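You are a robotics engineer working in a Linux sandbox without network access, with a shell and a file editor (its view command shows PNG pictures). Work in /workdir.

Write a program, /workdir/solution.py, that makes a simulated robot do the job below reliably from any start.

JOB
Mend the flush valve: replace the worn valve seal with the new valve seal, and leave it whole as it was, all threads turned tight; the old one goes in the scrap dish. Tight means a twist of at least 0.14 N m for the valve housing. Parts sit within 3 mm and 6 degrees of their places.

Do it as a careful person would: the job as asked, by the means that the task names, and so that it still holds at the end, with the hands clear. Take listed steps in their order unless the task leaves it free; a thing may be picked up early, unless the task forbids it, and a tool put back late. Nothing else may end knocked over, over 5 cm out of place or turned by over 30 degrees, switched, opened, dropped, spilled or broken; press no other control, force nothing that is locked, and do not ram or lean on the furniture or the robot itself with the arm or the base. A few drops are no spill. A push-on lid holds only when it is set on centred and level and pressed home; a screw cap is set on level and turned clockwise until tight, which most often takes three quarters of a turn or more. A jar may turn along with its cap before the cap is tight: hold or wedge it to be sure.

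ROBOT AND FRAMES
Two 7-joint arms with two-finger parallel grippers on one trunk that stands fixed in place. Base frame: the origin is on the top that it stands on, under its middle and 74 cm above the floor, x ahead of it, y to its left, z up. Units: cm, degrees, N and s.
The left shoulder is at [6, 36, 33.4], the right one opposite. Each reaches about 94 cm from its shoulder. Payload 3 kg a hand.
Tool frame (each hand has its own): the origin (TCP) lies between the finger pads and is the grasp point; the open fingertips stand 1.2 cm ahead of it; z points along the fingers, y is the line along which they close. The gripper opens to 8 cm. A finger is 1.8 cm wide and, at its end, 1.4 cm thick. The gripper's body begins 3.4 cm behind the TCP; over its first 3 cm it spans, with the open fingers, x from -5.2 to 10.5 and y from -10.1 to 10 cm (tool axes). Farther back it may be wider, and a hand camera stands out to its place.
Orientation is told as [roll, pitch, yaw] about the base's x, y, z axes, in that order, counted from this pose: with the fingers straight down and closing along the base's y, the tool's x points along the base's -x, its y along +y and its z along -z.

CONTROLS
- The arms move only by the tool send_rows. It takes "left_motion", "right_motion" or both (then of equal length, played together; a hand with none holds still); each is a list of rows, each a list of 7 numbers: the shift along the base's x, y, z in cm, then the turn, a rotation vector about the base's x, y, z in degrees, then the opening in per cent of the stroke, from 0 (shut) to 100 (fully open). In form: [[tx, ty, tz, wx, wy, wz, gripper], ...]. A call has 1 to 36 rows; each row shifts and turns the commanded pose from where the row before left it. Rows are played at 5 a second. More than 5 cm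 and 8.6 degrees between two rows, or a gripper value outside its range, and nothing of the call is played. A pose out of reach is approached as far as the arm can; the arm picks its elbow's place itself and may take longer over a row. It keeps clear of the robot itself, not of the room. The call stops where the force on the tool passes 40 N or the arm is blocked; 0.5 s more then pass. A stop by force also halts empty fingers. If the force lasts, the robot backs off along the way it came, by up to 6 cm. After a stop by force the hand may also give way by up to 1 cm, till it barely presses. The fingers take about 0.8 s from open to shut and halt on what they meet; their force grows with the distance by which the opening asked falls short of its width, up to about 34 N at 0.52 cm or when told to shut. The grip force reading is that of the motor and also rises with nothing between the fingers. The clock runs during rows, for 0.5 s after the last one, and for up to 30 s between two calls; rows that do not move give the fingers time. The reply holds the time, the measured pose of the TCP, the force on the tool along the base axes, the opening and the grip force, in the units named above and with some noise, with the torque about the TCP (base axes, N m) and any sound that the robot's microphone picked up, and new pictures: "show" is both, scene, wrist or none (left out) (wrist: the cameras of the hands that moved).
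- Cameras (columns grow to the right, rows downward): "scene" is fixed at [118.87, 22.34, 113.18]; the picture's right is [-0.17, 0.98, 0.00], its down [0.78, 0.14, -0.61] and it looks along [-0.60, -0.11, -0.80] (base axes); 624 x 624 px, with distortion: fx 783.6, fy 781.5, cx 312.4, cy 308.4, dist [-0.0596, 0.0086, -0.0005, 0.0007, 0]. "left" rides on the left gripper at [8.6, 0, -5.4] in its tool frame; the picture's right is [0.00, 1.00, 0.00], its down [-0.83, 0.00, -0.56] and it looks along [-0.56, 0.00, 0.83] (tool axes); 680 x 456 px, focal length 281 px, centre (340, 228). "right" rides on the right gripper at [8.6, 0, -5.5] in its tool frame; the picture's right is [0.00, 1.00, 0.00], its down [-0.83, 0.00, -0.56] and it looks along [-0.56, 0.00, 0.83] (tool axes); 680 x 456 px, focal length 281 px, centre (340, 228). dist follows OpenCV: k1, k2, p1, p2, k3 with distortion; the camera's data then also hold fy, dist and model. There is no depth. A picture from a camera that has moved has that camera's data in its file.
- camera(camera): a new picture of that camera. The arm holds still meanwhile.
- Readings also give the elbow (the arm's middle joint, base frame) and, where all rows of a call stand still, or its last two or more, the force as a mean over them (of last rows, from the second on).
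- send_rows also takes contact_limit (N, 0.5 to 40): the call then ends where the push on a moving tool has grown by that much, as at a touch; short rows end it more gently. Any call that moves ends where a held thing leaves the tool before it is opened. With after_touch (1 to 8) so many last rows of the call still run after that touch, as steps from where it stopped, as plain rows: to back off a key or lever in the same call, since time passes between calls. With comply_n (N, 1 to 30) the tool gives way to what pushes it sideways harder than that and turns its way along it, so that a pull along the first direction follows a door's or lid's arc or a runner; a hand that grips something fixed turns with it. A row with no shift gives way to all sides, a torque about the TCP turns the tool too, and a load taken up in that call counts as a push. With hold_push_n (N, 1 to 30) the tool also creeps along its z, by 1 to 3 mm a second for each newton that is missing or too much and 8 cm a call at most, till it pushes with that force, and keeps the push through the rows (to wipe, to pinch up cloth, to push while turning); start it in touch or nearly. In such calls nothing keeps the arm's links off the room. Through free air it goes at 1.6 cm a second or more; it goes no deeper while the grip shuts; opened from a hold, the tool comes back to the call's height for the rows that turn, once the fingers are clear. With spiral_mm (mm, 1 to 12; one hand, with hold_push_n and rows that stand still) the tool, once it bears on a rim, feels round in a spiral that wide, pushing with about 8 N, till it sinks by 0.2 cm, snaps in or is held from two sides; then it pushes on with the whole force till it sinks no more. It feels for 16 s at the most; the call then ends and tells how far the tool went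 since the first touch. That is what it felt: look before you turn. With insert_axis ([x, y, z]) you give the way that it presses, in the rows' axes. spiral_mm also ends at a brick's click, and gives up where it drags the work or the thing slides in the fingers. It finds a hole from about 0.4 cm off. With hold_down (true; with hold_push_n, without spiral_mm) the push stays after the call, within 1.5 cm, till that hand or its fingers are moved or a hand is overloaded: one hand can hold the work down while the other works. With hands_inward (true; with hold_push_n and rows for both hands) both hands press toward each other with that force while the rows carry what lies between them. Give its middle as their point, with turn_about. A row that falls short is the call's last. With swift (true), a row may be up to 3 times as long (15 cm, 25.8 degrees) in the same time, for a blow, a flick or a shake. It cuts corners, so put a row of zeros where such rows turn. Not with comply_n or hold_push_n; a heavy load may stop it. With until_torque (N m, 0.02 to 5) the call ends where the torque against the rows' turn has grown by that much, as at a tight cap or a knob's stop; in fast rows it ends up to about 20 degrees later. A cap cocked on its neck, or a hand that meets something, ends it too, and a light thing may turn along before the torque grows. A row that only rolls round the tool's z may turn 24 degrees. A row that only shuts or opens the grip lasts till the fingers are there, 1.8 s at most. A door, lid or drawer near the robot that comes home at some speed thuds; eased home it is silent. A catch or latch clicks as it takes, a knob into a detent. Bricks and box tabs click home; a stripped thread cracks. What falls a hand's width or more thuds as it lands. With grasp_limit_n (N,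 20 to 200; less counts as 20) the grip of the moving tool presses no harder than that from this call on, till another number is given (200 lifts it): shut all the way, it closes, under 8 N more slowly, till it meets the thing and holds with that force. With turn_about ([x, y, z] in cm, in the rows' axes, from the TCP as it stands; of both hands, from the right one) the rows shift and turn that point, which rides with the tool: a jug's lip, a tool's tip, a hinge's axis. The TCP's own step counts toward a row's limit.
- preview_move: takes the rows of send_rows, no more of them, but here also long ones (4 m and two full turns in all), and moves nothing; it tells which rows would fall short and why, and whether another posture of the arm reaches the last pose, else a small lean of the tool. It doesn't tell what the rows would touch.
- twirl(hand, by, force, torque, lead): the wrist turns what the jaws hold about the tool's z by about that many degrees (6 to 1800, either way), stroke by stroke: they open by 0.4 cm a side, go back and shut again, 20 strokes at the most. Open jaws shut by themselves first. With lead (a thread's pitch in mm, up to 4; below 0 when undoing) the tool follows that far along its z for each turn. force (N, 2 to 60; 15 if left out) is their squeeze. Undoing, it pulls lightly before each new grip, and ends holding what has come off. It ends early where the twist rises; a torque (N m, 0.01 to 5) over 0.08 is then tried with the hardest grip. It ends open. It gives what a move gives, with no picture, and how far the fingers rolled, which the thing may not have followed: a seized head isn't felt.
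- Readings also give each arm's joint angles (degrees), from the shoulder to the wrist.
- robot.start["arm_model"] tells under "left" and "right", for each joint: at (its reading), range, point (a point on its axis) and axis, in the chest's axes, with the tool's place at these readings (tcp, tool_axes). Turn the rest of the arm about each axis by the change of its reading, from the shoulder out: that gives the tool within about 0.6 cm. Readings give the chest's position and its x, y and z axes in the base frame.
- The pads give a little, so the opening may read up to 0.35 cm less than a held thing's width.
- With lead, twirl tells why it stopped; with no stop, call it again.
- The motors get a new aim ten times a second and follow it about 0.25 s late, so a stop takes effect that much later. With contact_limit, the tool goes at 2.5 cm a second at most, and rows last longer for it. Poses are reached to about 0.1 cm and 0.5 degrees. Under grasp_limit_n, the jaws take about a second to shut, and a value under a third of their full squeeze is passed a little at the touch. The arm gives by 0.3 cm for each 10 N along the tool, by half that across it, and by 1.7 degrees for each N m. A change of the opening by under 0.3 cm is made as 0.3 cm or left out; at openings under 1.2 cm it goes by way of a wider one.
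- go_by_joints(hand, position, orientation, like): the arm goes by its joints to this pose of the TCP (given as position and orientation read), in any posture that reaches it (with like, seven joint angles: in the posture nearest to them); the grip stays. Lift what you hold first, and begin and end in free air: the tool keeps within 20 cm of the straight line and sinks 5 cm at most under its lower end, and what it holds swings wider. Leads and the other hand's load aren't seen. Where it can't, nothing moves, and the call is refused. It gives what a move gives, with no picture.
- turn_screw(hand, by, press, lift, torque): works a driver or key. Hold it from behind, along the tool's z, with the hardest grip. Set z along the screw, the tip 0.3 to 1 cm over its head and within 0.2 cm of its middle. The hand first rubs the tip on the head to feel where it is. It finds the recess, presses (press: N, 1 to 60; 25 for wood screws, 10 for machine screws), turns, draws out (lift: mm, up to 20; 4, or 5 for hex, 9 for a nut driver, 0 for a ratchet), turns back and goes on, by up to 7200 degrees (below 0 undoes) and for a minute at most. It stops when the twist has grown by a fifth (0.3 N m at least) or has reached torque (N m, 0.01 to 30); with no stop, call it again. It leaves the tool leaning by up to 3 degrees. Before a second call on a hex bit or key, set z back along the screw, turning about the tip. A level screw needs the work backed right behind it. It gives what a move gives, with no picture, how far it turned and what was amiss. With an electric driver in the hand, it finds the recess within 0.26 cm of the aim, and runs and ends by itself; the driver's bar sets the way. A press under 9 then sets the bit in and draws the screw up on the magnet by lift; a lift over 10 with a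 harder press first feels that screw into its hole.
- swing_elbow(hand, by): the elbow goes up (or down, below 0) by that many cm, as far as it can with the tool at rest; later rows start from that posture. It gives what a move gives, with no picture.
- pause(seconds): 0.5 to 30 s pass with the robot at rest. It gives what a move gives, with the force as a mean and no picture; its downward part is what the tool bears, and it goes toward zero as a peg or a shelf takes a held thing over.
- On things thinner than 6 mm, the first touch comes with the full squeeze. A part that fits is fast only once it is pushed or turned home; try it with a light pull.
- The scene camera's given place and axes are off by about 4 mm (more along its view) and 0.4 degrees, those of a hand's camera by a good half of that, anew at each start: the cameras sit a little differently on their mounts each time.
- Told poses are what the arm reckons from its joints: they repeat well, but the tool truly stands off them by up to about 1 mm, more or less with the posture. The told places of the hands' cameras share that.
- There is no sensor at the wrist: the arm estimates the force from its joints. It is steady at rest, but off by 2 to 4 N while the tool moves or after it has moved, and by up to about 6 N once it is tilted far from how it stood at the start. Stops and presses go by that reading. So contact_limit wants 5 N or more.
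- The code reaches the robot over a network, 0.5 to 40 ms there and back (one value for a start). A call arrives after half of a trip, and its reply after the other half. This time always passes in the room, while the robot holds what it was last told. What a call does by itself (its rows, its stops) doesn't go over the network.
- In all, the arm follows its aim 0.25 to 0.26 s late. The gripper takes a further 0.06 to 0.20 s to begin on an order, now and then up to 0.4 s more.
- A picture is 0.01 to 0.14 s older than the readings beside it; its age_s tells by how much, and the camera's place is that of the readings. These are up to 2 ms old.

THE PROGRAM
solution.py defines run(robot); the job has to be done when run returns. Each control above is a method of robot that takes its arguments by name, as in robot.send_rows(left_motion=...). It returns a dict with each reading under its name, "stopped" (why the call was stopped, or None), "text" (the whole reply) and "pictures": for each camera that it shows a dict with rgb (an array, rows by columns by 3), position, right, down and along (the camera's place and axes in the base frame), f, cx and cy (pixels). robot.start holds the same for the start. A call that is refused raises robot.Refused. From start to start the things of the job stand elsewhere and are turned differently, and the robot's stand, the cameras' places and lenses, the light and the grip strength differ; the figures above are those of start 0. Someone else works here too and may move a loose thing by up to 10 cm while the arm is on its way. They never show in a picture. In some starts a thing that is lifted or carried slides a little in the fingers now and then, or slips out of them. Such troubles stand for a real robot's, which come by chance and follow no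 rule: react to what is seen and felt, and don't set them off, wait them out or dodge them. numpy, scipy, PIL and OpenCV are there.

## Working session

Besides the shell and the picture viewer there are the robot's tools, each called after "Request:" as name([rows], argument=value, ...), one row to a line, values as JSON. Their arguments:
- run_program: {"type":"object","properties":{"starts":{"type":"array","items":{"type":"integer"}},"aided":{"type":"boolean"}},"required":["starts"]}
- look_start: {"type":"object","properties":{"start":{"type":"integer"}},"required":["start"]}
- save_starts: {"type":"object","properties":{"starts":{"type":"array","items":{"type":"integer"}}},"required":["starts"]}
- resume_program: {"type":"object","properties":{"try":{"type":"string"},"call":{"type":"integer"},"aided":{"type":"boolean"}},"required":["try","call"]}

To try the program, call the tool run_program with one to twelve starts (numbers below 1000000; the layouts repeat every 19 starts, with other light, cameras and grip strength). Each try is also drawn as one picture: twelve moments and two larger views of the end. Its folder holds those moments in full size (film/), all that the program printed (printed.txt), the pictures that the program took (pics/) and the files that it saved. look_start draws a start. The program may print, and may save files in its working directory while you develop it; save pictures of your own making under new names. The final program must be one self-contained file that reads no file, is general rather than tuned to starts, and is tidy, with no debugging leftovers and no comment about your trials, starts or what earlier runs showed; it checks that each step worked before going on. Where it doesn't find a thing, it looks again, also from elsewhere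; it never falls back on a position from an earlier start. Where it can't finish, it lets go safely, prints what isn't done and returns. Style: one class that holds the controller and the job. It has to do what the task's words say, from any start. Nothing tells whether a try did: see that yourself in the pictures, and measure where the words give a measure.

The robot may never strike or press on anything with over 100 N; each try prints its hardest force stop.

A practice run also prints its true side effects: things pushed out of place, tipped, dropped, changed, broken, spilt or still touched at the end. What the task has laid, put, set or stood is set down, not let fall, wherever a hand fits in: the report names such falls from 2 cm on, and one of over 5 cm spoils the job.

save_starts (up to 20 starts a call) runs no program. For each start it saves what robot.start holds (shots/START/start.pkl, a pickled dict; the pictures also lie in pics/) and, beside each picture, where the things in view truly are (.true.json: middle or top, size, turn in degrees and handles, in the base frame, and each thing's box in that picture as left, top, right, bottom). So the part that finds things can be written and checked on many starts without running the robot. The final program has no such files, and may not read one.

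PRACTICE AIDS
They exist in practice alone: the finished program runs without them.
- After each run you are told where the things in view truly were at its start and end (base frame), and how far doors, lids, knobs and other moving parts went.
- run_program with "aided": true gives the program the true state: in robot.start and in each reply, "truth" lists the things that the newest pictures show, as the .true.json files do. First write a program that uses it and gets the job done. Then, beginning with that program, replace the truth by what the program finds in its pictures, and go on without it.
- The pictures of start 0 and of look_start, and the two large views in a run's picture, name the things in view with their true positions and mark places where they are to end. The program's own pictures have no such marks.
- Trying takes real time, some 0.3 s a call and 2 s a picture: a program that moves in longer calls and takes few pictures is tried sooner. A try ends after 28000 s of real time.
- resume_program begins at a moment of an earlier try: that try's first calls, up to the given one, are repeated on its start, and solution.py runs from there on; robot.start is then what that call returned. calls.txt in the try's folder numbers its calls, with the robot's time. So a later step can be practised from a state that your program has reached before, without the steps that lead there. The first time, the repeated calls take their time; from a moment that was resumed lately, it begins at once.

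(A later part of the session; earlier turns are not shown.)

```bash
cd /workdir && wc -l src/*.py && cat src/a_head.py src/a_view.py src/a_xmodels.py src/b_init.py
```

```text
  186 src/a_head.py
  155 src/a_view.py
   62 src/a_xmodels.py
   41 src/b_init.py
  176 src/c_kin.py
  188 src/d_motion.py
  156 src/e_see.py
   86 src/f_plan.py
  132 src/g_hand.py
  380 src/h_job.py
   40 src/i_run.py
    4 src/z_run.py
 1606 total
"""Mend the flush valve: strip it, change its seal and build it up again.

Lengths are in cm, angles in degrees, forces in N; poses are 4 x 4 matrices in the base frame.
"""
import itertools

import cv2
import numpy as np
from scipy import ndimage
from scipy.spatial.transform import Rotation

HANDS = ("left", "right")
OTHER = {"left": "right", "right": "left"}
SIDEWAYS = np.array([0.0, 1.0, 0.0])
UP = np.array([0.0, 0.0, 1.0])
FINGERS_DOWN = np.diag([-1.0, 1.0, -1.0])
AZIMUTHS = np.arange(0.0, 360.0, 15.0)
FINGERTIPS = 1.25  # how far they stand ahead of the grasp point
STIFFNESS = 21.0  # N for each cm that the arm and the pads give along the tool
UNEASE = np.array([0.003, 0.008, 0.006, 0.004, 0.005, 0.003, 0.004])  # a degree off mid-range
REST = (25.0, 66.0, 46.0)  # where the left hand waits; the right one waits opposite
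LOOKOUTS = [(24.0, 8.0, 46.0), (55.0, 5.0, 44.0), (52.0, 42.0, 44.0)]

# Balls that cover the right wrist and hand (the left is their mirror image):
# x, y, z in the tool frame, and radius.
HAND_BALLS = np.array(
    [(0, 0, -b, 4.9) for b in (13.5, 19, 25)]
    + [(0, y, -b, 2.4) for y in (-8, -4, 0, 4, 8) for b in (5.4, 8.5)]
    + [(0, y, -b, 1.4) for y in (-4.8, 4.8) for b in (0, 2.5)]
    + [(0, -7, -13, 2.8), (-4, 0, -6, 2.2), (9.3, 0, -6.3, 2.0), (5.5, 0, -8, 1.2)])
# Upright cylinders that cover the trunk and the arms' columns: x, y, radius, top.
TRUNK_POSTS = [(1, 0, 7.5, 16), (-3, 0, 3.0, 120),
               (6, 36, 7, 36), (1, 36, 11, 8), (6, -36, 7, 36), (1, -36, 11, 8)]
# The same for the things of the job: radius, top.
THING_POSTS = {"valve": [(6.6, 1.1), (2.9, 14.3)], "dish": [(7.2, 2.2)], "tray": [(7.2, 1.1)],
               "seal": [(2.2, 1.8)], "worn seal": [(2.2, 1.8)], "button": [(2.1, 1.9)],
               "housing": [(2.9, 10.2)], "plunger": [(2.2, 6.4)]}

# The map of the table top: corner, cell size and number of cells along x, y and z.
MAP_CORNER = np.array([-30.0, -90.0, 0.0])
MAP_CELL = 1.5
MAP_SHAPE = (88, 121, 32)
TALLEST = 28.0  # taken as the height of whatever cannot be seen over


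def first(items):
    return next(iter(items), None)


def cross_matrix(axis):
    return np.cross(np.eye(3), axis)


def spin(axis, degrees):
    """Rotation matrices about one unit axis."""
    k = cross_matrix(axis)
    angle = np.radians(np.asarray(degrees, float))[..., None, None]
    return np.eye(3) + np.sin(angle) * k + (1 - np.cos(angle)) * (k @ k)


def apply(matrix, vector):
    return (matrix @ np.asarray(vector)[..., None])[..., 0]


def transposed(matrix):
    return np.swapaxes(matrix, -1, -2)


def wrapped(degrees, period=360):
    return (degrees + period / 2) % period - period / 2


def heading(azimuth):
    return apply(spin(UP, azimuth), np.array([1.0, 0.0, 0.0]))


def at_height(place, z):
    return np.array([place[0], place[1], z], float)


def make_pose(position, rotation):
    position, rotation = np.asarray(position, float), np.asarray(rotation, float)
    pose = np.zeros(np.broadcast_shapes(position.shape[:-1], rotation.shape[:-2]) + (4, 4))
    pose[..., :3, :3], pose[..., :3, 3], pose[..., 3, 3] = rotation, position, 1
    return pose


def hand_pose(position, azimuth, lean=0.0):
    """The hand leans from upright till it points along the azimuth; its camera is on that side."""
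    return make_pose(position, spin(UP, azimuth + 180) @ spin(SIDEWAYS, lean) @ FINGERS_DOWN)


def stance(pose):
    """The azimuth and the lean of a hand."""
    azimuth = np.degrees(np.arctan2(pose[1, 1], pose[0, 1])) + 90
    return azimuth, np.degrees(np.arctan2(pose[:3, 2] @ heading(azimuth), -pose[2, 2]))


def roll_pitch_yaw(pose):
    """The orientation of a hand as the robot tells it."""
    turn = pose[:3, :3] @ FINGERS_DOWN
    yaw = np.degrees(np.arctan2(turn[1, 0], turn[0, 0]))
    rest = spin(UP, -yaw) @ turn
    return [*np.degrees(np.arctan2(-rest[[1, 2], [2, 0]], rest[[1, 0], [1, 0]])).tolist(), float(yaw)]


def on_side(hand, point):
    return np.multiply(point, (1, 1 if hand == "left" else -1, 1))


def shifted(pose, shift):
    return make_pose(pose[..., :3, 3] + shift, pose[..., :3, :3])


def lifted_to(pose, z):
    return shifted(pose, UP * (z - pose[2, 3]))


def turn_between(first, second):
    return Rotation.from_matrix(second[:3, :3] @ first[:3, :3].T).as_rotvec(degrees=True)


def mismatch(first, second):
    """How far poses are apart, a turn of 4 degrees counting as about 1 cm."""
    return np.linalg.norm((first - second)[..., :3, :], axis=-2) @ (10, 10, 0, 1)


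def line(first, second, step=4.0, turn_step=8.0):
    """Evenly spaced poses from just after the first up to the second."""
    shift, turn = second[:3, 3] - first[:3, 3], turn_between(first, second)
    count = int(np.ceil(max(np.linalg.norm(shift) / step, np.linalg.norm(turn) / turn_step, 1)))
    part = np.arange(1, count + 1)[:, None] / count
    turns = Rotation.from_rotvec(part * turn, degrees=True).as_matrix()
    return make_pose(first[:3, 3] + part * shift, turns @ first[:3, :3])


def polyline(*poses):
    return np.concatenate([poses[0][None]] + [line(a, b) for a, b in zip(poses, poses[1:])])


def sweep(pivot, first, second, long_way):
    """Poses that swing round an upright pivot, the hand turning the short or the long way."""
    ends = []
    for pose in (first, second):
        x, y, _ = pose[:3, 3] - pivot
        ends.append(np.array([np.hypot(x, y), np.degrees(np.arctan2(y, x)), pose[2, 3], *stance(pose)]))
    change = ends[1] - ends[0]
    twist = wrapped(change[3] - change[1])
    change[3] = change[1] + twist - 360 * np.sign(twist) * long_way
    around = np.radians(change[1]) * max(ends[0][0], ends[1][0])
    count = int(max(np.linalg.norm([change[0], around, change[2]]) / 4, np.hypot(*change[3:]) / 7.5)) + 1
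    radius, bearing, z, azimuth, lean = (ends[0] + np.linspace(0, 1, count + 1)[:, None] * change).T
    points = at_height(pivot, 0) + radius[:, None] * heading(bearing) + z[:, None] * UP
    return hand_pose(points, azimuth, lean)


def padded(paths):
    """Paths in one array, the shorter ones resting at their ends."""
    longest = max(len(path) for path in paths)
    return np.array([path[np.minimum(np.arange(longest), len(path) - 1)] for path in paths])


def ball_gaps(first, second):
    """The gap between each ball of one set and each of another; a ball is x, y, z and radius."""
    a, b = first[..., :3], second[..., :3]
    squares = (a ** 2).sum(-1)[..., :, None] + (b ** 2).sum(-1)[..., None, :] - 2 * a @ transposed(b)
    return np.sqrt(np.maximum(squares, 0)) - first[..., :, None, 3] - second[..., None, :, 3]


def angle_about(axis, first, second):
    """The turn about the axis that takes the first vector towards the second."""
    flat = (first * second).sum(-1) - (first @ axis) * (second @ axis)
    return np.degrees(np.arctan2(np.cross(first, second) @ axis, flat))


def two_turns(outer, inner, source, goal, branch):
    """Turns about two crossing axes that take source to goal, and whether there are any."""
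    cosine, normal = outer @ inner, np.cross(outer, inner)
    a = (cosine * (source @ inner) - goal @ outer) / (cosine ** 2 - 1)
    b = (cosine * (goal @ outer) - source @ inner) / (cosine ** 2 - 1)
    rest = ((goal * goal).sum(-1) - a ** 2 - b ** 2 - 2 * a * b * cosine) / (normal @ normal)
    middle = a[:, None] * outer + b[:, None] * inner
    middle += branch * np.sqrt(np.maximum(rest, 0))[:, None] * normal
    return angle_about(outer, middle, goal), angle_about(inner, source, middle), rest >= 0




def project(view, points):
    """Pixel columns and rows of points; those behind the camera fall far outside."""
    local = (points - view["camera"][:3, 3]) @ view["camera"][:3, :3]
    depth = local[..., 2:]
    pixels = view["f"] * local[..., :2] / np.maximum(depth, 0.5) + view["centre"]
    return np.where(depth > 0.5, pixels, -1e4)


def lookup(image, pixels, outside=0.0):
    flat = pixels.reshape(-1, 2).T[::-1]
    return ndimage.map_coordinates(image, flat, order=1, cval=outside).reshape(pixels.shape[:-1])


def tints(rgb):
    """Log red/green, green/blue and brightness, counted from those of the table's wood."""
    logs = np.log(cv2.GaussianBlur(rgb.astype(np.float32), (0, 0), 0.7) + 6)
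    tint = logs @ np.array([[1, 0, 0.5], [-1, 1, 0.3], [0, -1, 0.2]], np.float32)
    sample = tint[::2, ::2].reshape(-1, 3)
    counts, reds, yellows = np.histogram2d(sample[:, 0], sample[:, 1], 40, [(0, 0.4), (0.1, 0.5)])
    counts = ndimage.gaussian_filter(counts, 1.5) * np.exp(15 * yellows[:-1])
    red, yellow = np.unravel_index(counts.argmax(), counts.shape)
    wood = np.abs(sample[:, :2] - (reds[red], yellows[yellow])).max(1) < 0.05
    return tint - np.median(sample[wood] if wood.any() else sample, axis=0)


def likeness(view, colour):
    """How like the colour each pixel is, from 0 to 1; "plain" is all but thin dark lines."""
    if colour not in view and colour == "plain":
        lines = cv2.morphologyEx(view["tint"][..., 2], cv2.MORPH_BLACKHAT, np.ones((9, 9), np.uint8))
        view[colour] = 1 - np.minimum(lines / 0.35, 1)
    elif colour not in view:
        middle, spread = np.array(COLOURS[colour], np.float32)
        view[colour] = 1 / (1 + (((np.maximum(view["tint"], -1.3) - middle) / spread) ** 2).sum(2) ** 2)
    return view[colour]


def placed(pose, points):
    return points @ pose[:3, :3].T + pose[:3, 3]


def body(*rings, stretch=(0.0, 0.0)):
    """The corners of a round body from its rings (radius, height), stretched to a rounded box."""
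    around = heading(np.arange(5.0, 360.0, 10.0))
    return np.concatenate([radius * around + np.sign(around) * (*stretch, 0) + z * UP for radius, z in rings])


def box(xs, ys, zs):
    return np.array(list(itertools.product(xs, ys, zs)))


def finger_solids(width):
    """The pads and the fingers behind them, in the tool frame."""
    pad = box((-0.95, 0.95), (0, 0.86), (-0.45, 0.95))
    link = np.vstack([box((-0.95, 0.95), (0.86, 1.3), (-0.45, 0.95)), box((-1.1, 1.1), (1.5, 2.5), (-3.4, -2))])
    return [(corners + SIDEWAYS * width / 2) * (1, side, 1) for corners in (pad, link) for side in (1, -1)]


def cover(mask, view, points):
    pixels = project(view, points)
    if pixels.min() > -1e4:
        cv2.fillConvexPoly(mask, cv2.convexHull(np.round(pixels).astype(np.int32)), 1)


def outlines(view, solids, pose):
    """For each coloured solid: the points of its outline that are in sight, and their ways out.

    Solids come top first, so that each may hide those that follow.
    """
    hidden = view["hidden"].copy()
    for colour, corners in solids:
        pixels = project(view, placed(pose, corners))
        if colour and pixels.min() > -1e4:
            order = cv2.convexHull(pixels.astype(np.float32), returnPoints=False)[:, 0]
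            order = np.append(order, order[0])
            sides = np.diff(pixels[order], axis=0)
            lengths = np.linalg.norm(sides, axis=1) + 1e-9
            along = np.append(0, np.cumsum(lengths))
            side, part = np.divmod(np.interp((np.arange(OUTLINE_POINTS) + 0.5) / OUTLINE_POINTS,
                                             along / along[-1], np.arange(len(along))), 1)
            side, part = side.astype(int), part[:, None]
            points = (1 - part) * corners[order[side]] + part * corners[order[side + 1]]
            normals = sides[side, ::-1] * (1, -1) / lengths[side, None]
            spots = project(view, placed(pose, points))[:, None] + normals[:, None] * [[-3], [0], [3]]
            seen = lookup(hidden, spots, 1).max(1) == 0
            yield colour, points[seen], normals[seen]
        cover(hidden, view, placed(pose, corners))


def small_motion(change):
    """A shift and a turn; a unit of turn moves what is 5 cm from the axis by 1 cm."""
    return make_pose(change[..., :3], Rotation.from_rotvec(change[..., 3:] / 5).as_matrix())


def fit(views, solids, pose, freedoms, reach=1.5):
    """Draw a model onto its outline in the pictures, moving it only in the ways given."""
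    nudges = small_motion(0.01 * np.asarray(freedoms, float))
    steps = np.linspace(-2, 2, 21)
    middles = (steps[1:] + steps[:-1]) / 2
    for span in np.append(np.geomspace(reach, 0.1, 7), [0.1] * 3):
        system, pull = np.eye(len(nudges)) * 0.3, np.zeros(len(nudges))
        for view in views:
            scale = view["f"] / np.linalg.norm(pose[:3, 3] - view["camera"][:3, 3])
            radius = max(span * scale, 1.6)
            for colour, points, normals in outlines(view, solids, pose):
                pixels = project(view, placed(pose, points))
                across = pixels[:, None] + radius * steps[:, None] * normals[:, None]
                drops = np.maximum(-np.diff(lookup(likeness(view, colour), across, np.nan)), 0)
                drops = np.nan_to_num(drops) * np.exp(-middles ** 2 / 2)
                weights = drops.sum(1)
                offsets = radius * (drops @ middles) / (weights + 1e-6)
                rates = np.array([((project(view, placed(pose @ nudge, points)) - pixels) * normals).sum(1)
                                  for nudge in nudges]) / 0.01
                system += (rates * weights ** 2 / radius ** 2) @ rates.T
                pull += (rates * weights ** 2 / radius ** 2) @ offsets
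        pose = pose @ small_motion(np.linalg.solve(system, pull) @ freedoms)
    return pose


def match(view, solids, pose):
    """How clearly the outline of each colour shows where the model has it, from 0 to 1."""
    contrasts = {colour: [] for colour, _ in solids if colour}
    for colour, points, normals in outlines(view, solids, pose):
        pixels, image = project(view, placed(pose, points)), likeness(view, colour)
        contrasts[colour].extend(lookup(image, pixels - 3 * normals) - lookup(image, pixels + 3 * normals))
    return {colour: np.sum(values) / max(len(values), OUTLINE_POINTS / 3) for colour, values in contrasts.items()}


def clearness(views, solids, pose):
    return np.mean([list(match(view, solids, pose).values()) for view in views])


def search(views, solids, guess, radius):
    """The pose in which an upright model best shows within a radius of a guess, and how well."""
    offsets = np.arange(-radius, radius + 0.1, 0.8)
    grid = guess[:3, 3] + box(offsets, offsets, (0,))
    shares = np.zeros((len(views), len(grid)))
    coloured = [(colour, corners) for colour, corners in solids if colour]
    for (share, view), (colour, corners) in itertools.product(zip(shares, views), coloured):
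        inner = corners.mean(0) + (corners[::7] - corners.mean(0)) * (0.5, 0.5, 0.7)
        image = likeness(view, colour) * (view["hidden"] == 0)
        share += lookup(image, project(view, grid[:, None] + inner)).mean(1) / len(coloured)
    scores = ndimage.gaussian_filter(np.sort(shares, 0)[-2:].mean(0).reshape(len(offsets), -1), 1.2)
    peaks = np.flatnonzero((scores == ndimage.maximum_filter(scores, 5)) & (scores > 0.5 * scores.max()))
    angular = any(np.ptp(np.hypot(*corners[:36, :2].T)) > 0.1 for _, corners in solids)
    freedoms = ON_TABLE[:2 + angular]
    seeds = [(views[-2:], guess)]
    for peak in peaks[np.argsort(-scores.ravel()[peaks])][:5]:
        best = [views[i] for i in np.argsort(-shares[:, peak])[:2]]
        seeds += [(best, make_pose(grid[peak], spin(UP, yaw))) for yaw in (0, 45, 90, 135)[:1 + 3 * angular]]
    fits = [(best, fit(best, solids, pose, freedoms)) for best, pose in seeds]
    best, pose = max(fits, key=lambda found: clearness(found[0], solids, found[1]))
    pose = fit(best, solids, pose, freedoms, 0.7)
    return pose, clearness(best, solids, pose)


# Colours as tints: their middle and how far they spread.
COLOURS = {"wood": ((0.0, 0.0, -0.2), (0.07, 0.09, 1.5)),
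           "blue": ((-0.55, -0.66, -0.8), (0.33, 0.3, 1.5)),
           "red": ((0.95, -0.16, -0.5), (0.52, 0.35, 1.5)),
           "yellow": ((0.05, 0.85, -0.1), (0.3, 0.5, 1.5)),
           "brown": ((0.2, 0.1, -1.0), (0.22, 0.28, 0.6)),
           "pale": ((-0.18, -0.33, 0.0), (0.16, 0.18, 0.9)),
           "slate": ((-0.22, -0.37, -0.9), (0.17, 0.2, 0.8)),
           "black": ((-0.19, -0.33, -1.3), (0.22, 0.28, 0.9))}
OUTLINE_POINTS = 90
# The things as convex solids, top first, each with its foot at the origin.
SOLIDS = {"button": [("pale", body((2.08, 0), (2.08, 1.7), (1.9, 1.9)))],
          "housing": [("blue", body((2.8, -0.1), (2.8, 9.5), (2.1, 10.2)))],
          "plunger": [(None, body((0.9, 3), (0.9, 6.4))), ("yellow", body((2.17, 0.55), (2.17, 2.95))),
                      (None, body((2.05, 0), (2.05, 0.5)))],
          "seal": [("red", body((2.22, 0), (2.22, 0.45), (1.92, 1.4)))],
          "worn seal": [("brown", body((2.22, 0), (2.22, 0.45), (1.92, 1.4)))],
          "base": [(None, body((0.4, 3.4), (0.4, 13.8))), (None, body((3.1, 1.1), (3.1, 2.2), (2.5, 3.4))),
                   ("slate", body((1.66, 0.3), (1.66, 1.05), stretch=(4.1, 2.5)))],
          "dish": [("black", body((1.5, 0), (1.5, 2.2), stretch=(3.85, 3.85)))]}
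# Heights of the parts' feet in the whole valve, top part first, and of the tip of its rod.
SEATS = {"button": 12.4, "housing": 2.2, "plunger": 4.8, "worn seal": 3.4, "seal": 3.4, "base": 0.0}
ROD_TIP = 13.8
TRAY_FLOOR = 0.4
THREAD = 720.0  # degrees from where the housing catches to where it is tight
STROKE = 96.0
# How things are held: height of the grip over the foot, their width, and their own height.
GRIPS = {"button": (1.45, 4.1, 1.9), "housing": (9.2, 5.55, 10.2), "plunger": (6.1, 1.75, 6.4),
         "seal": (1.45, 4.0, 1.4), "worn seal": (1.5, 4.0, 1.4),
         "valve": (11.6, 5.55, 14.3), "base": (12.3, 0.75, 13.8)}
LEANS = (0, 15, 30, 45, 60)  # those at which the whole valve may be gripped
ON_TABLE = np.eye(6)[[0, 1, 5]]
IN_HAND = np.eye(6)[[0, 1, 2, 4]]


def grip_pose(name, foot, azimuth, lean=0.0):
    """Where the hand grips a thing that stands at this place."""
    short = 0.3 * np.sin(np.radians(lean))
    return hand_pose(foot + UP * GRIPS[name][0] - short * heading(azimuth), azimuth, lean)


def holder_poses(place, azimuth, height):
    """A level hand that holds the valve at this height: above and behind it, behind it, and on it."""
    behind = at_height(place, height) - 12 * heading(azimuth)
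    points = at_height(behind, 22), behind, at_height(place, height) - 0.4 * heading(azimuth)
    return hand_pose(np.array(points), azimuth, 90)


def down_to(pose, height):
    """The path straight down to a pose from this far above it."""
    return polyline(shifted(pose, UP * height), pose)


def yaw_of(pose):
    return np.degrees(np.arctan2(pose[1, 0], pose[0, 0]))


def turned(pose, degrees):
    """The pose turned about the upright through its own origin."""
    return make_pose(pose[:3, 3], spin(UP, degrees) @ pose[:3, :3])


class ValveJob:
    """The controller of the two arms, and the job that they do."""

    def __init__(self, robot):
        self.robot = robot
        self.reading = dict(robot.start)
        self.arms = {hand: self.read_arm(hand) for hand in HANDS}
        self.aim = {hand: self.pose(hand) for hand in HANDS}
        self.opening = dict.fromkeys(HANDS, 100.0)
        self.idle_force = dict.fromkeys(HANDS, 0.0)
        self.mounts = dict.fromkeys(HANDS, np.eye(4))  # how each camera sits off its told place
        self.loads = dict.fromkeys(HANDS)  # what each hand carries, and how
        self.resting = dict.fromkeys(HANDS)  # the balls of each arm where it waits
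        self.lost = []  # hands and what has slipped from them
        self.shunned = []  # hands and poses that they have failed to get to
        self.dice = np.random.default_rng(0)
        self.heard = ""
        self.free_space = np.zeros(MAP_SHAPE) + np.arange(MAP_SHAPE[2]) * MAP_CELL - TALLEST
        self.inland = None  # how far each cell of the table top is from its edge
        self.things = {}  # poses of what stands loose on the table
        self.stack = {name: z for name, z in SEATS.items() if name != "seal"}  # what is on the valve
        self.home = None  # where the valve is to be left
        self.screwed = THREAD  # how far the housing is turned on

    # ------------------------------------------------------------------ readings

    def pose(self, hand):
        turn = Rotation.from_euler("xyz", self.reading[hand + "_orientation"], degrees=True)
        return make_pose(self.reading[hand + "_position"], turn.as_matrix() @ FINGERS_DOWN)

    def joints(self, hand):
        return np.array(self.reading[hand + "_joint angles"])

    def width(self, hand):
        return self.reading[hand + "_gripper_width"]

    def standing(self, hand):
        return self.balls(hand, self.joints(hand))
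```

```bash
cd /workdir && cat src/c_kin.py src/d_motion.py
```

```text
    # ------------------------------------------------------------------ the arms' geometry

    def read_arm(self, hand):
        """The arm's joints and the balls that cover it, as they stand at the start."""
        model = self.robot.start["arm_model"][hand]
        chest = np.array(self.robot.start["chest position"])
        points, axes = np.array(model["point"]) + chest, np.array(model["axis"])
        axes /= np.linalg.norm(axes, axis=1)[:, None]
        tool = make_pose(model["tcp"] + chest, np.transpose(model["tool_axes"]))
        twists = np.zeros((7, 4, 4))
        for twist, axis, point in zip(twists, axes, points):
            twist[:3, :3], twist[:3, 3] = cross_matrix(axis), -np.cross(axis, point)
        shoulder, elbow, wrist = points[0], points[3], points[4]
        upper = axes[2] * np.sign(axes[2] @ (elbow - shoulder))
        fore = axes[4] * np.sign(axes[4] @ (wrist - elbow))
        mirror = 1 if hand == "right" else -1
        inwards = mirror * axes[5]
        balls = [(0, shoulder + 7 * axes[1], 6.0), (0, shoulder - 7 * axes[1], 6.0),
                 (2, shoulder + 13 * upper, 7.0), (2, shoulder + 24 * upper, 6.5),
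                 (3, elbow + 5.3 * axes[3], 6.0), (3, elbow - 5.3 * axes[3], 6.0),
                 (3, wrist - 32 * fore, 6.3), (3, wrist - 24 * fore, 6.0),
                 (4, wrist - 16 * fore + 4 * inwards, 5.5), (4, wrist - 8 * fore + 8 * inwards, 4.5),
                 (4, wrist + 7 * inwards, 5.8), (5, wrist, 5.5)]
        arm_count = len(balls)
        balls += [(6, (tool @ [x, mirror * y, z, 1])[:3], radius) for x, y, z, radius in HAND_BALLS]
        limits = np.array(model["range"])
        limits[3, 0] = max(limits[3, 0], 30)  # a stretched arm neither steers nor feels well
        return dict(at=np.array(model["at"]), limits=limits, points=points, axes=axes, tool=tool,
                    twists=twists, squares=twists @ twists, arm_count=arm_count,
                    links=np.array([ball[0] for ball in balls]),
                    centres=np.array([[*ball[1], 1] for ball in balls]),
                    radii=np.array([ball[2] for ball in balls]))

    def link_motions(self, hand, joints):
        """How each link has moved from where it stood at the start."""
        arm = self.arms[hand]
        angle = np.radians(joints - arm["at"])[..., None, None]
        links = np.eye(4) + np.sin(angle) * arm["twists"] + (1 - np.cos(angle)) * arm["squares"]
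        for j in range(1, 7):
            links[..., j, :, :] = links[..., j - 1, :, :] @ links[..., j, :, :]
        return links

    def tool_at(self, hand, joints):
        return self.link_motions(hand, joints)[..., 6, :, :] @ self.arms[hand]["tool"]

    def balls(self, hand, joints):
        """Centre and radius of the balls that cover the arm at these joint angles."""
        arm = self.arms[hand]
        balls = apply(self.link_motions(hand, joints)[..., arm["links"], :, :], arm["centres"])
        balls[..., 3] = arm["radii"]
        return balls

    def postures(self, hand, poses):
        """The postures that reach each pose, sampled over the last joint: pose numbers, angles."""
        arm = self.arms[hand]
        axes, limits, at = arm["axes"], arm["limits"], arm["at"]
        shoulder, elbow, wrist, flange = arm["points"][[0, 3, 4, 6]]
        samples = np.arange(limits[6, 0] + 8, limits[6, 1] - 7, 8.0) - at[6]
        number, q7 = np.repeat(np.arange(len(poses)), len(samples)), np.tile(samples, len(poses))
        back = spin(axes[6], -q7)
        motion = poses[number] @ np.linalg.inv(arm["tool"])
        motion = motion @ make_pose(flange - back @ flange, back)
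        goal = apply(transposed(motion[:, :3, :3]), shoulder - motion[:, :3, 3]) - wrist
        fore, upper = wrist - elbow, shoulder - elbow
        cosine = (fore @ fore + upper @ upper - (goal ** 2).sum(1))
        cosine /= 2 * np.linalg.norm(fore) * np.linalg.norm(upper)
        q4 = angle_about(axes[3], fore, upper) - np.degrees(np.arccos(np.clip(cosine, -1, 1)))
        bend = spin(axes[3], q4)
        bent = transposed(bend) @ upper - fore
        numbers, solutions, middle = [], [], limits.mean(1)
        for wrist_branch in (1, -1):
            q5, q6, wrist_ok = two_turns(axes[4], axes[5], goal, bent, wrist_branch)
            rest = motion[:, :3, :3] @ transposed(bend @ spin(axes[4], q5) @ spin(axes[5], q6))
            for branch in (1, -1):
                q1, q2, shoulder_ok = two_turns(axes[0], axes[1], axes[2], rest @ axes[2], branch)
                roll = transposed(spin(axes[0], q1) @ spin(axes[1], q2)) @ rest
                q3 = angle_about(axes[2], axes[3], roll @ axes[3])
                joints = wrapped(np.stack([q1, q2, q3, q4, q5, q6, q7], 1) + at - middle) + middle
                ok = wrist_ok & shoulder_ok & (abs(cosine) < 1)
                ok &= ((joints > limits[:, 0]) & (joints < limits[:, 1])).all(1)
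                numbers.append(number[ok])
                solutions.append(joints[ok])
        return np.concatenate(numbers), np.concatenate(solutions)

    def follow(self, hand, joints, paths):
        """The joint angles along paths, moving the joints as little as may be, and the miss."""
        arm = self.arms[hand]
        trace, misses = [], []
        for k in range(paths.shape[1]):
            for _ in range(3):
                links = self.link_motions(hand, joints)
                tool = links[:, 6] @ arm["tool"]
                axes = apply(links[..., :3, :3], arm["axes"])
                points = apply(links[..., :3, :3], arm["points"]) + links[..., :3, 3]
                rates = np.concatenate([np.cross(axes, tool[:, None, :3, 3] - points), 30 * axes], 2)
                turn = np.cross(tool[:, :3, :3], paths[:, k, :3, :3], axis=1).sum(2) / 2
                error = np.concatenate([paths[:, k, :3, 3] - tool[:, :3, 3], 30 * turn], 1)
                damped = transposed(rates) @ rates + np.eye(6)
                change = np.degrees(rates @ np.linalg.solve(damped, error[..., None]))[..., 0]
                joints = joints + np.clip(change, -12, 12)
            trace.append(joints)
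            misses.append(np.linalg.norm(error, axis=1))
        return np.stack(trace, 1), np.stack(misses, 1)

    # ------------------------------------------------------------------ planning

    def room(self, points, skip=()):
        """How far points are from all that stands on the table, bar the things named."""
        cells = ((points - MAP_CORNER) / MAP_CELL).reshape(-1, 3).T
        room = ndimage.map_coordinates(self.free_space, cells, order=1, mode="nearest").reshape(points.shape[:-1])
        posts = TRUNK_POSTS + [(*pose[:2, 3], *post) for name, pose in self.things.items()
                               if name not in skip for post in THING_POSTS[name]]
        for x, y, radius, top in posts:
            aside = np.hypot(points[..., 0] - x, points[..., 1] - y) - radius
            room = np.minimum(room, np.hypot(np.maximum(aside, 0), np.maximum(points[..., 2] - top, 0)))
        return room

    def margin(self, hand, joints, other, skip=(), close_work=False):
        """What a posture has to spare, in cm, to the room, the other arm's balls and its limits.

        In close work the two hands are placed to fit each other, so only their arms are kept apart.
        """
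        arm = self.arms[hand]
        count = arm["arm_count"]
        balls = self.balls(hand, joints)
        centres, radii = balls[..., :3], arm["radii"]
        gaps = self.room(centres, skip) - radii - 1.0
        gaps[..., :count] = np.minimum(gaps[..., :count] - 1.5, centres[..., :count, 2] - radii[:count] - 1)
        gaps[..., :3] = np.inf  # these sit on the arm's own column
        gaps[..., 9:] = np.minimum(gaps[..., 9:], ball_gaps(balls[..., 9:, :], balls[..., :4, :]).min(-1) - 1.5)
        if other is not None:
            apart = ball_gaps(balls, other.reshape(-1, 4)) - 2.0
            if close_work:
                apart[..., count:, np.arange(apart.shape[-1]) % len(radii) >= count] = np.inf
            gaps = np.minimum(gaps, apart.min(-1))
        spare = gaps.min(-1)
        if self.loads[hand]:
            load = self.loads[hand]
            foot = (self.tool_at(hand, joints) @ load["grip"])[..., :3, 3]
            spare = np.minimum(spare, self.room(foot + UP, skip) - THING_POSTS[load["name"]][0][0] - 1)
        slack = np.minimum(joints - arm["limits"][:, 0], arm["limits"][:, 1] - joints).min(-1)
        return np.minimum(spare, (slack - 4) / 4)

    def rate(self, hand, joints, paths, other, **conditions):
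        """Follow paths from postures: the joint angles, and the margin at each pose."""
        trace, misses = self.follow(hand, joints, paths)
        margins = self.margin(hand, trace, other, **conditions)
        return trace, np.where(misses > 0.3, -9.0, margins)

    def options(self, hand, paths, other=None, **conditions):
        """The best way to follow each of these paths, best first, if it has any."""
        paths = padded(paths)
        numbers, joints = self.postures(hand, paths[:, 0])
        if len(numbers) == 0:
            return []
        unease = np.linalg.norm((joints - self.arms[hand]["limits"].mean(1)) * UNEASE, axis=1)
        margins = self.margin(hand, joints, other, **conditions)
        for pose in (pose for side, pose in self.shunned if side == hand):
            margins[mismatch(paths[numbers, 0], pose) < 2] = -1
        order = np.argsort(unease - np.minimum(margins, 3))
        order = order[margins[order] >= 0]
        order = np.concatenate([order[numbers[order] == n][:8] for n in range(len(paths))])
        if len(order) == 0:
            return []
        numbers, joints, unease = numbers[order], joints[order], unease[order]
        trace, margins = self.rate(hand, joints, paths[numbers], other, **conditions)
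        margins = margins.min(1)
        merits = np.minimum(margins, 3) - unease
        best = {}
        for i in np.argsort(-merits):
            if margins[i] >= 0:
                best.setdefault(numbers[i], dict(hand=hand, number=numbers[i], path=paths[numbers[i]],
                                                 trace=trace[i], margin=margins[i], merit=merits[i],
                                                 other=other, conditions=conditions))
        return list(best.values())


    # ------------------------------------------------------------------ moving

    def note(self, hand, reply):
        """Take in a reply; tells why the call was stopped, if it was."""
        self.reading.update(reply)
        self.heard += "".join(reply["text"].split("heard:")[1:])
        if reply["stopped"]:
            self.aim[hand] = self.pose(hand)
        for side, load in self.loads.items():
            gone = side == hand and "left the tool" in (reply["stopped"] or "")
            if load and self.opening[side] == 0 and (gone or self.width(side) < load["width"] / 2):
                self.lose(side, load["name"])
        return reply["stopped"]

    def lose(self, hand, name):
        """Note that a thing is no longer at the hand, and break off the step."""
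        self.things[name] = make_pose(at_height(self.pose(hand)[:3, 3], 0), np.eye(3))
        self.stack.pop(name, None)
        self.loads[hand] = None
        self.lost.append((hand, name))
        raise RuntimeError(f"the {hand} hand has lost the {name}")

    def send(self, hand, poses, **options):
        """Lead the hand through poses, one a row. Tells why it stopped, if it did."""
        for begin in range(0, len(poses), 36):
            rows = []
            for pose in poses[begin:begin + 36]:
                aim, self.aim[hand] = self.aim[hand], pose
                rows.append([*(pose[:3, 3] - aim[:3, 3]), *turn_between(aim, pose), self.opening[hand]])
            reply = self.robot.send_rows(**{hand + "_motion": np.round(rows, 4).tolist()}, **options)
            if self.note(hand, reply):
                return reply["stopped"]
        return None

    def glide(self, hand, poses, **options):
        """Follow poses through free air."""
        stopped = self.send(hand, np.concatenate([poses, poses[-1:]]), **options)
        self.aim[hand] = self.pose(hand)
        self.idle_force[hand] = self.reading[hand + "_force"][2]
        if stopped:
            raise RuntimeError(f"the {hand} hand was stopped on its way: {stopped}")

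    def move(self, hand, pose, step=4.0):
        self.glide(hand, line(self.aim[hand], pose, step))

    def creep(self, hand, pose):
        """Move where things are close, and give up at a touch."""
        self.glide(hand, line(self.aim[hand], pose, 0.45), contact_limit=8)

    def feel(self, hand, pose, limit, step=0.15):
        """Move slowly until the push grows by the limit; tells whether it did."""
        stopped = self.send(hand, line(self.aim[hand], pose, step), contact_limit=limit)
        if stopped and "force" not in stopped:
            raise RuntimeError(f"the {hand} hand was stopped at its work: {stopped}")
        return bool(stopped)

    def nudge(self, hand, rise, step=0.25):
        """Shift the aim up or down while in touch, and let the hand come to rest."""
        goal = shifted(self.aim[hand], UP * rise)
        stopped = self.send(hand, np.concatenate([line(self.aim[hand], goal, step), [goal] * 2]))
        if stopped:
            raise RuntimeError(f"the {hand} hand was stopped at its work: {stopped}")

    def push(self, hand):
        return self.reading[hand + "_force"][2] - self.idle_force[hand]

    def bear(self, hand, force):
        """Press down with this force; with none, ease off whatever the hand pushes or pulls."""
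        for _ in range(3):
            if abs(force - self.push(hand)) < 2.5:
                break
            self.nudge(hand, (self.push(hand) - force) / STIFFNESS)

    def jaws(self, hand, width):
        self.opening[hand] = min(100.0, width / 0.08)
        self.send(hand, self.aim[hand][None].repeat(2, 0))

    def gets_to(self, option):
        """Try to bring a hand to the start of a planned path, in a posture that can follow it."""
        hand, goal = option["hand"], option["path"][0]
        for attempt in range(4):
            route = self.route(option) if attempt != 2 else None
            if route is None:
                self.change_posture(option)
            else:
                self.glide(hand, route)
            if mismatch(self.pose(hand), goal) < 2 and self.fitness(option, self.joints(hand)[None])[0] >= 0:
                return True
        self.shunned.append((hand, goal))
        return False

    def travel(self, options):
        """Take the first of these options that the hand gets to, and tell which it is."""
        option = first(filter(self.gets_to, options[:5]))
        if option is None:
            raise RuntimeError("the hand does not get to its work")
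        return option

    def fitness(self, option, joints):
        """What there is to spare when the option's path is begun from these postures."""
        paths = np.repeat(option["path"][None], len(joints), 0)
        _, margins = self.rate(option["hand"], joints, paths, option["other"], **option["conditions"])
        return margins.min(1) - min(option["margin"] - 1.0, 0.0)

    def route(self, option):
        """The shortest safe rows to the start of a planned path, if there are any."""
        hand, start, goal = option["hand"], self.aim[option["hand"]], option["path"][0]
        routes = []
        for height, long_way in itertools.product((0, 26, 34, 42, 50), (False, True)):
            risen, above = (lifted_to(pose, max(pose[2, 3], height)) for pose in (start, goal))
            across = sweep(self.arms[hand]["points"][0], risen, above, long_way)
            routes.append(np.concatenate([line(start, across[0]), across[1:], line(above, goal)]))
        other = self.standing(OTHER[hand])
        joints = np.tile(self.joints(hand), (len(routes), 1))
        trace, margins = self.rate(hand, joints, padded(routes), other)
        ends = np.minimum(self.margin(hand, joints[0], other), margins[:, -1])
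        spare = margins.min(1) - np.clip(ends - 0.5, -3, 0)
        safe = np.minimum(spare, self.fitness(option, trace[:, -1]))
        merits = np.minimum(safe, 2) - np.array([len(route) for route in routes]) / 20
        return routes[np.argmax(np.where(safe >= 0, merits, -np.inf))] if safe.max() >= 0 else None

    def clear_reach(self, hand, begins, ends, needed, lowest):
        """Which share of each straight way by the joints is safe, from its beginning on."""
        ways = np.linspace(begins, ends, 25, axis=1)[:, 1:]
        tools = self.tool_at(hand, ways)
        safe = self.margin(hand, ways, self.standing(OTHER[hand])) >= needed
        safe &= (tools[..., 2, 3] >= lowest) & (tools[..., 2, 2] < 0.3)
        if self.loads[hand]:
            safe &= (tools @ self.loads[hand]["grip"])[..., 2, 2] > 0.6
        return np.logical_and.accumulate(safe, 1).mean(1)

    def swing(self, hand, ends, needed, lowest):
        """Postures that lead safely from one end to the other, by two random trees that meet."""
        trees = [[[end]] for end in ends]
        for turn in range(30):
            growing, facing = trees[turn % 2], trees[1 - turn % 2][-30:]
            goals = [way[-1] for way in facing] + list(self.dice.normal(ends.mean(0), 15 + 2 * turn, (30, 7)))
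            tips = np.array([way[-1] for way in growing])
            nearest = np.linalg.norm(tips[:, None] - goals, axis=2).argmin(0)
            shares = self.clear_reach(hand, tips[nearest], goals, needed, lowest)
            ways = [growing[i] + rest[::-1] for i, rest, share in zip(nearest, facing, shares) if share == 1]
            if ways:
                way = min(ways, key=lambda way: np.abs(np.diff(way, axis=0)).max(1).sum())
                return way[::-1] if turn % 2 else way
            growing += [growing[i] + [tips[i] + (share - 0.08) * (goal - tips[i])]
                        for i, goal, share in zip(nearest, goals, shares) if share > 0.15]
        return []

    def change_posture(self, option):
        """Rise, go by the joints to above the start of a planned path, and come down to it."""
        hand, goal = option["hand"], option["path"][0]
        rises = np.array([[lifted_to(pose, z) for z in np.linspace(pose[2, 3], 58, 12)]
                          for pose in (self.aim[hand], goal)])
        joints = np.array([self.joints(hand), option["trace"][0]])
        trace, margins = self.rate(hand, joints, rises, self.standing(OTHER[hand]))
        fine = np.minimum.accumulate(margins, 1) >= np.minimum(margins[:, :1] - 0.5, 0)
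        ends = (0, 1), np.where(fine, np.minimum(margins, 3) - abs(rises[..., 2, 3] - 46) / 15, -99).argmax(1)
        way = self.swing(hand, trace[ends], min(margins[ends].min() - 0.3, 1.5),
                         min(rises[ends][:, 2, 3].min() - 2, 22))
        if not way:
            return
        self.move(hand, rises[ends][0])
        for begin, end in zip(way, way[1:]):
            for posture in np.linspace(begin, end, int(np.abs(end - begin)[:6].max() / 60) + 2)[1:]:
                pose = self.tool_at(hand, posture)
                try:
                    reply = self.robot.go_by_joints(hand=hand, position=pose[:3, 3].tolist(),
                                                    orientation=roll_pitch_yaw(pose), like=posture.tolist())
                except self.robot.Refused:
                    return
                if self.note(hand, reply):
                    raise RuntimeError(f"the {hand} arm was stopped on its way: {reply['stopped']}")
                self.aim[hand] = self.pose(hand)
        self.move(hand, goal)

    def go_to(self, hand, poses):
        """Go to whichever of these poses suits the arm best."""
        self.travel(sorted(self.options(hand, poses[:, None], self.standing(OTHER[hand])), key=self.effort))

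    def effort(self, option):
        return np.abs(option["trace"][0] - self.joints(option["hand"])).max() / 60 - option["merit"]

    def rest(self, hand):
        spot = on_side(hand, REST)
        if np.linalg.norm(self.pose(hand)[:3, 3] - spot) > 2:
            self.go_to(hand, hand_pose(spot, AZIMUTHS))
        self.resting[hand] = self.standing(hand)
```

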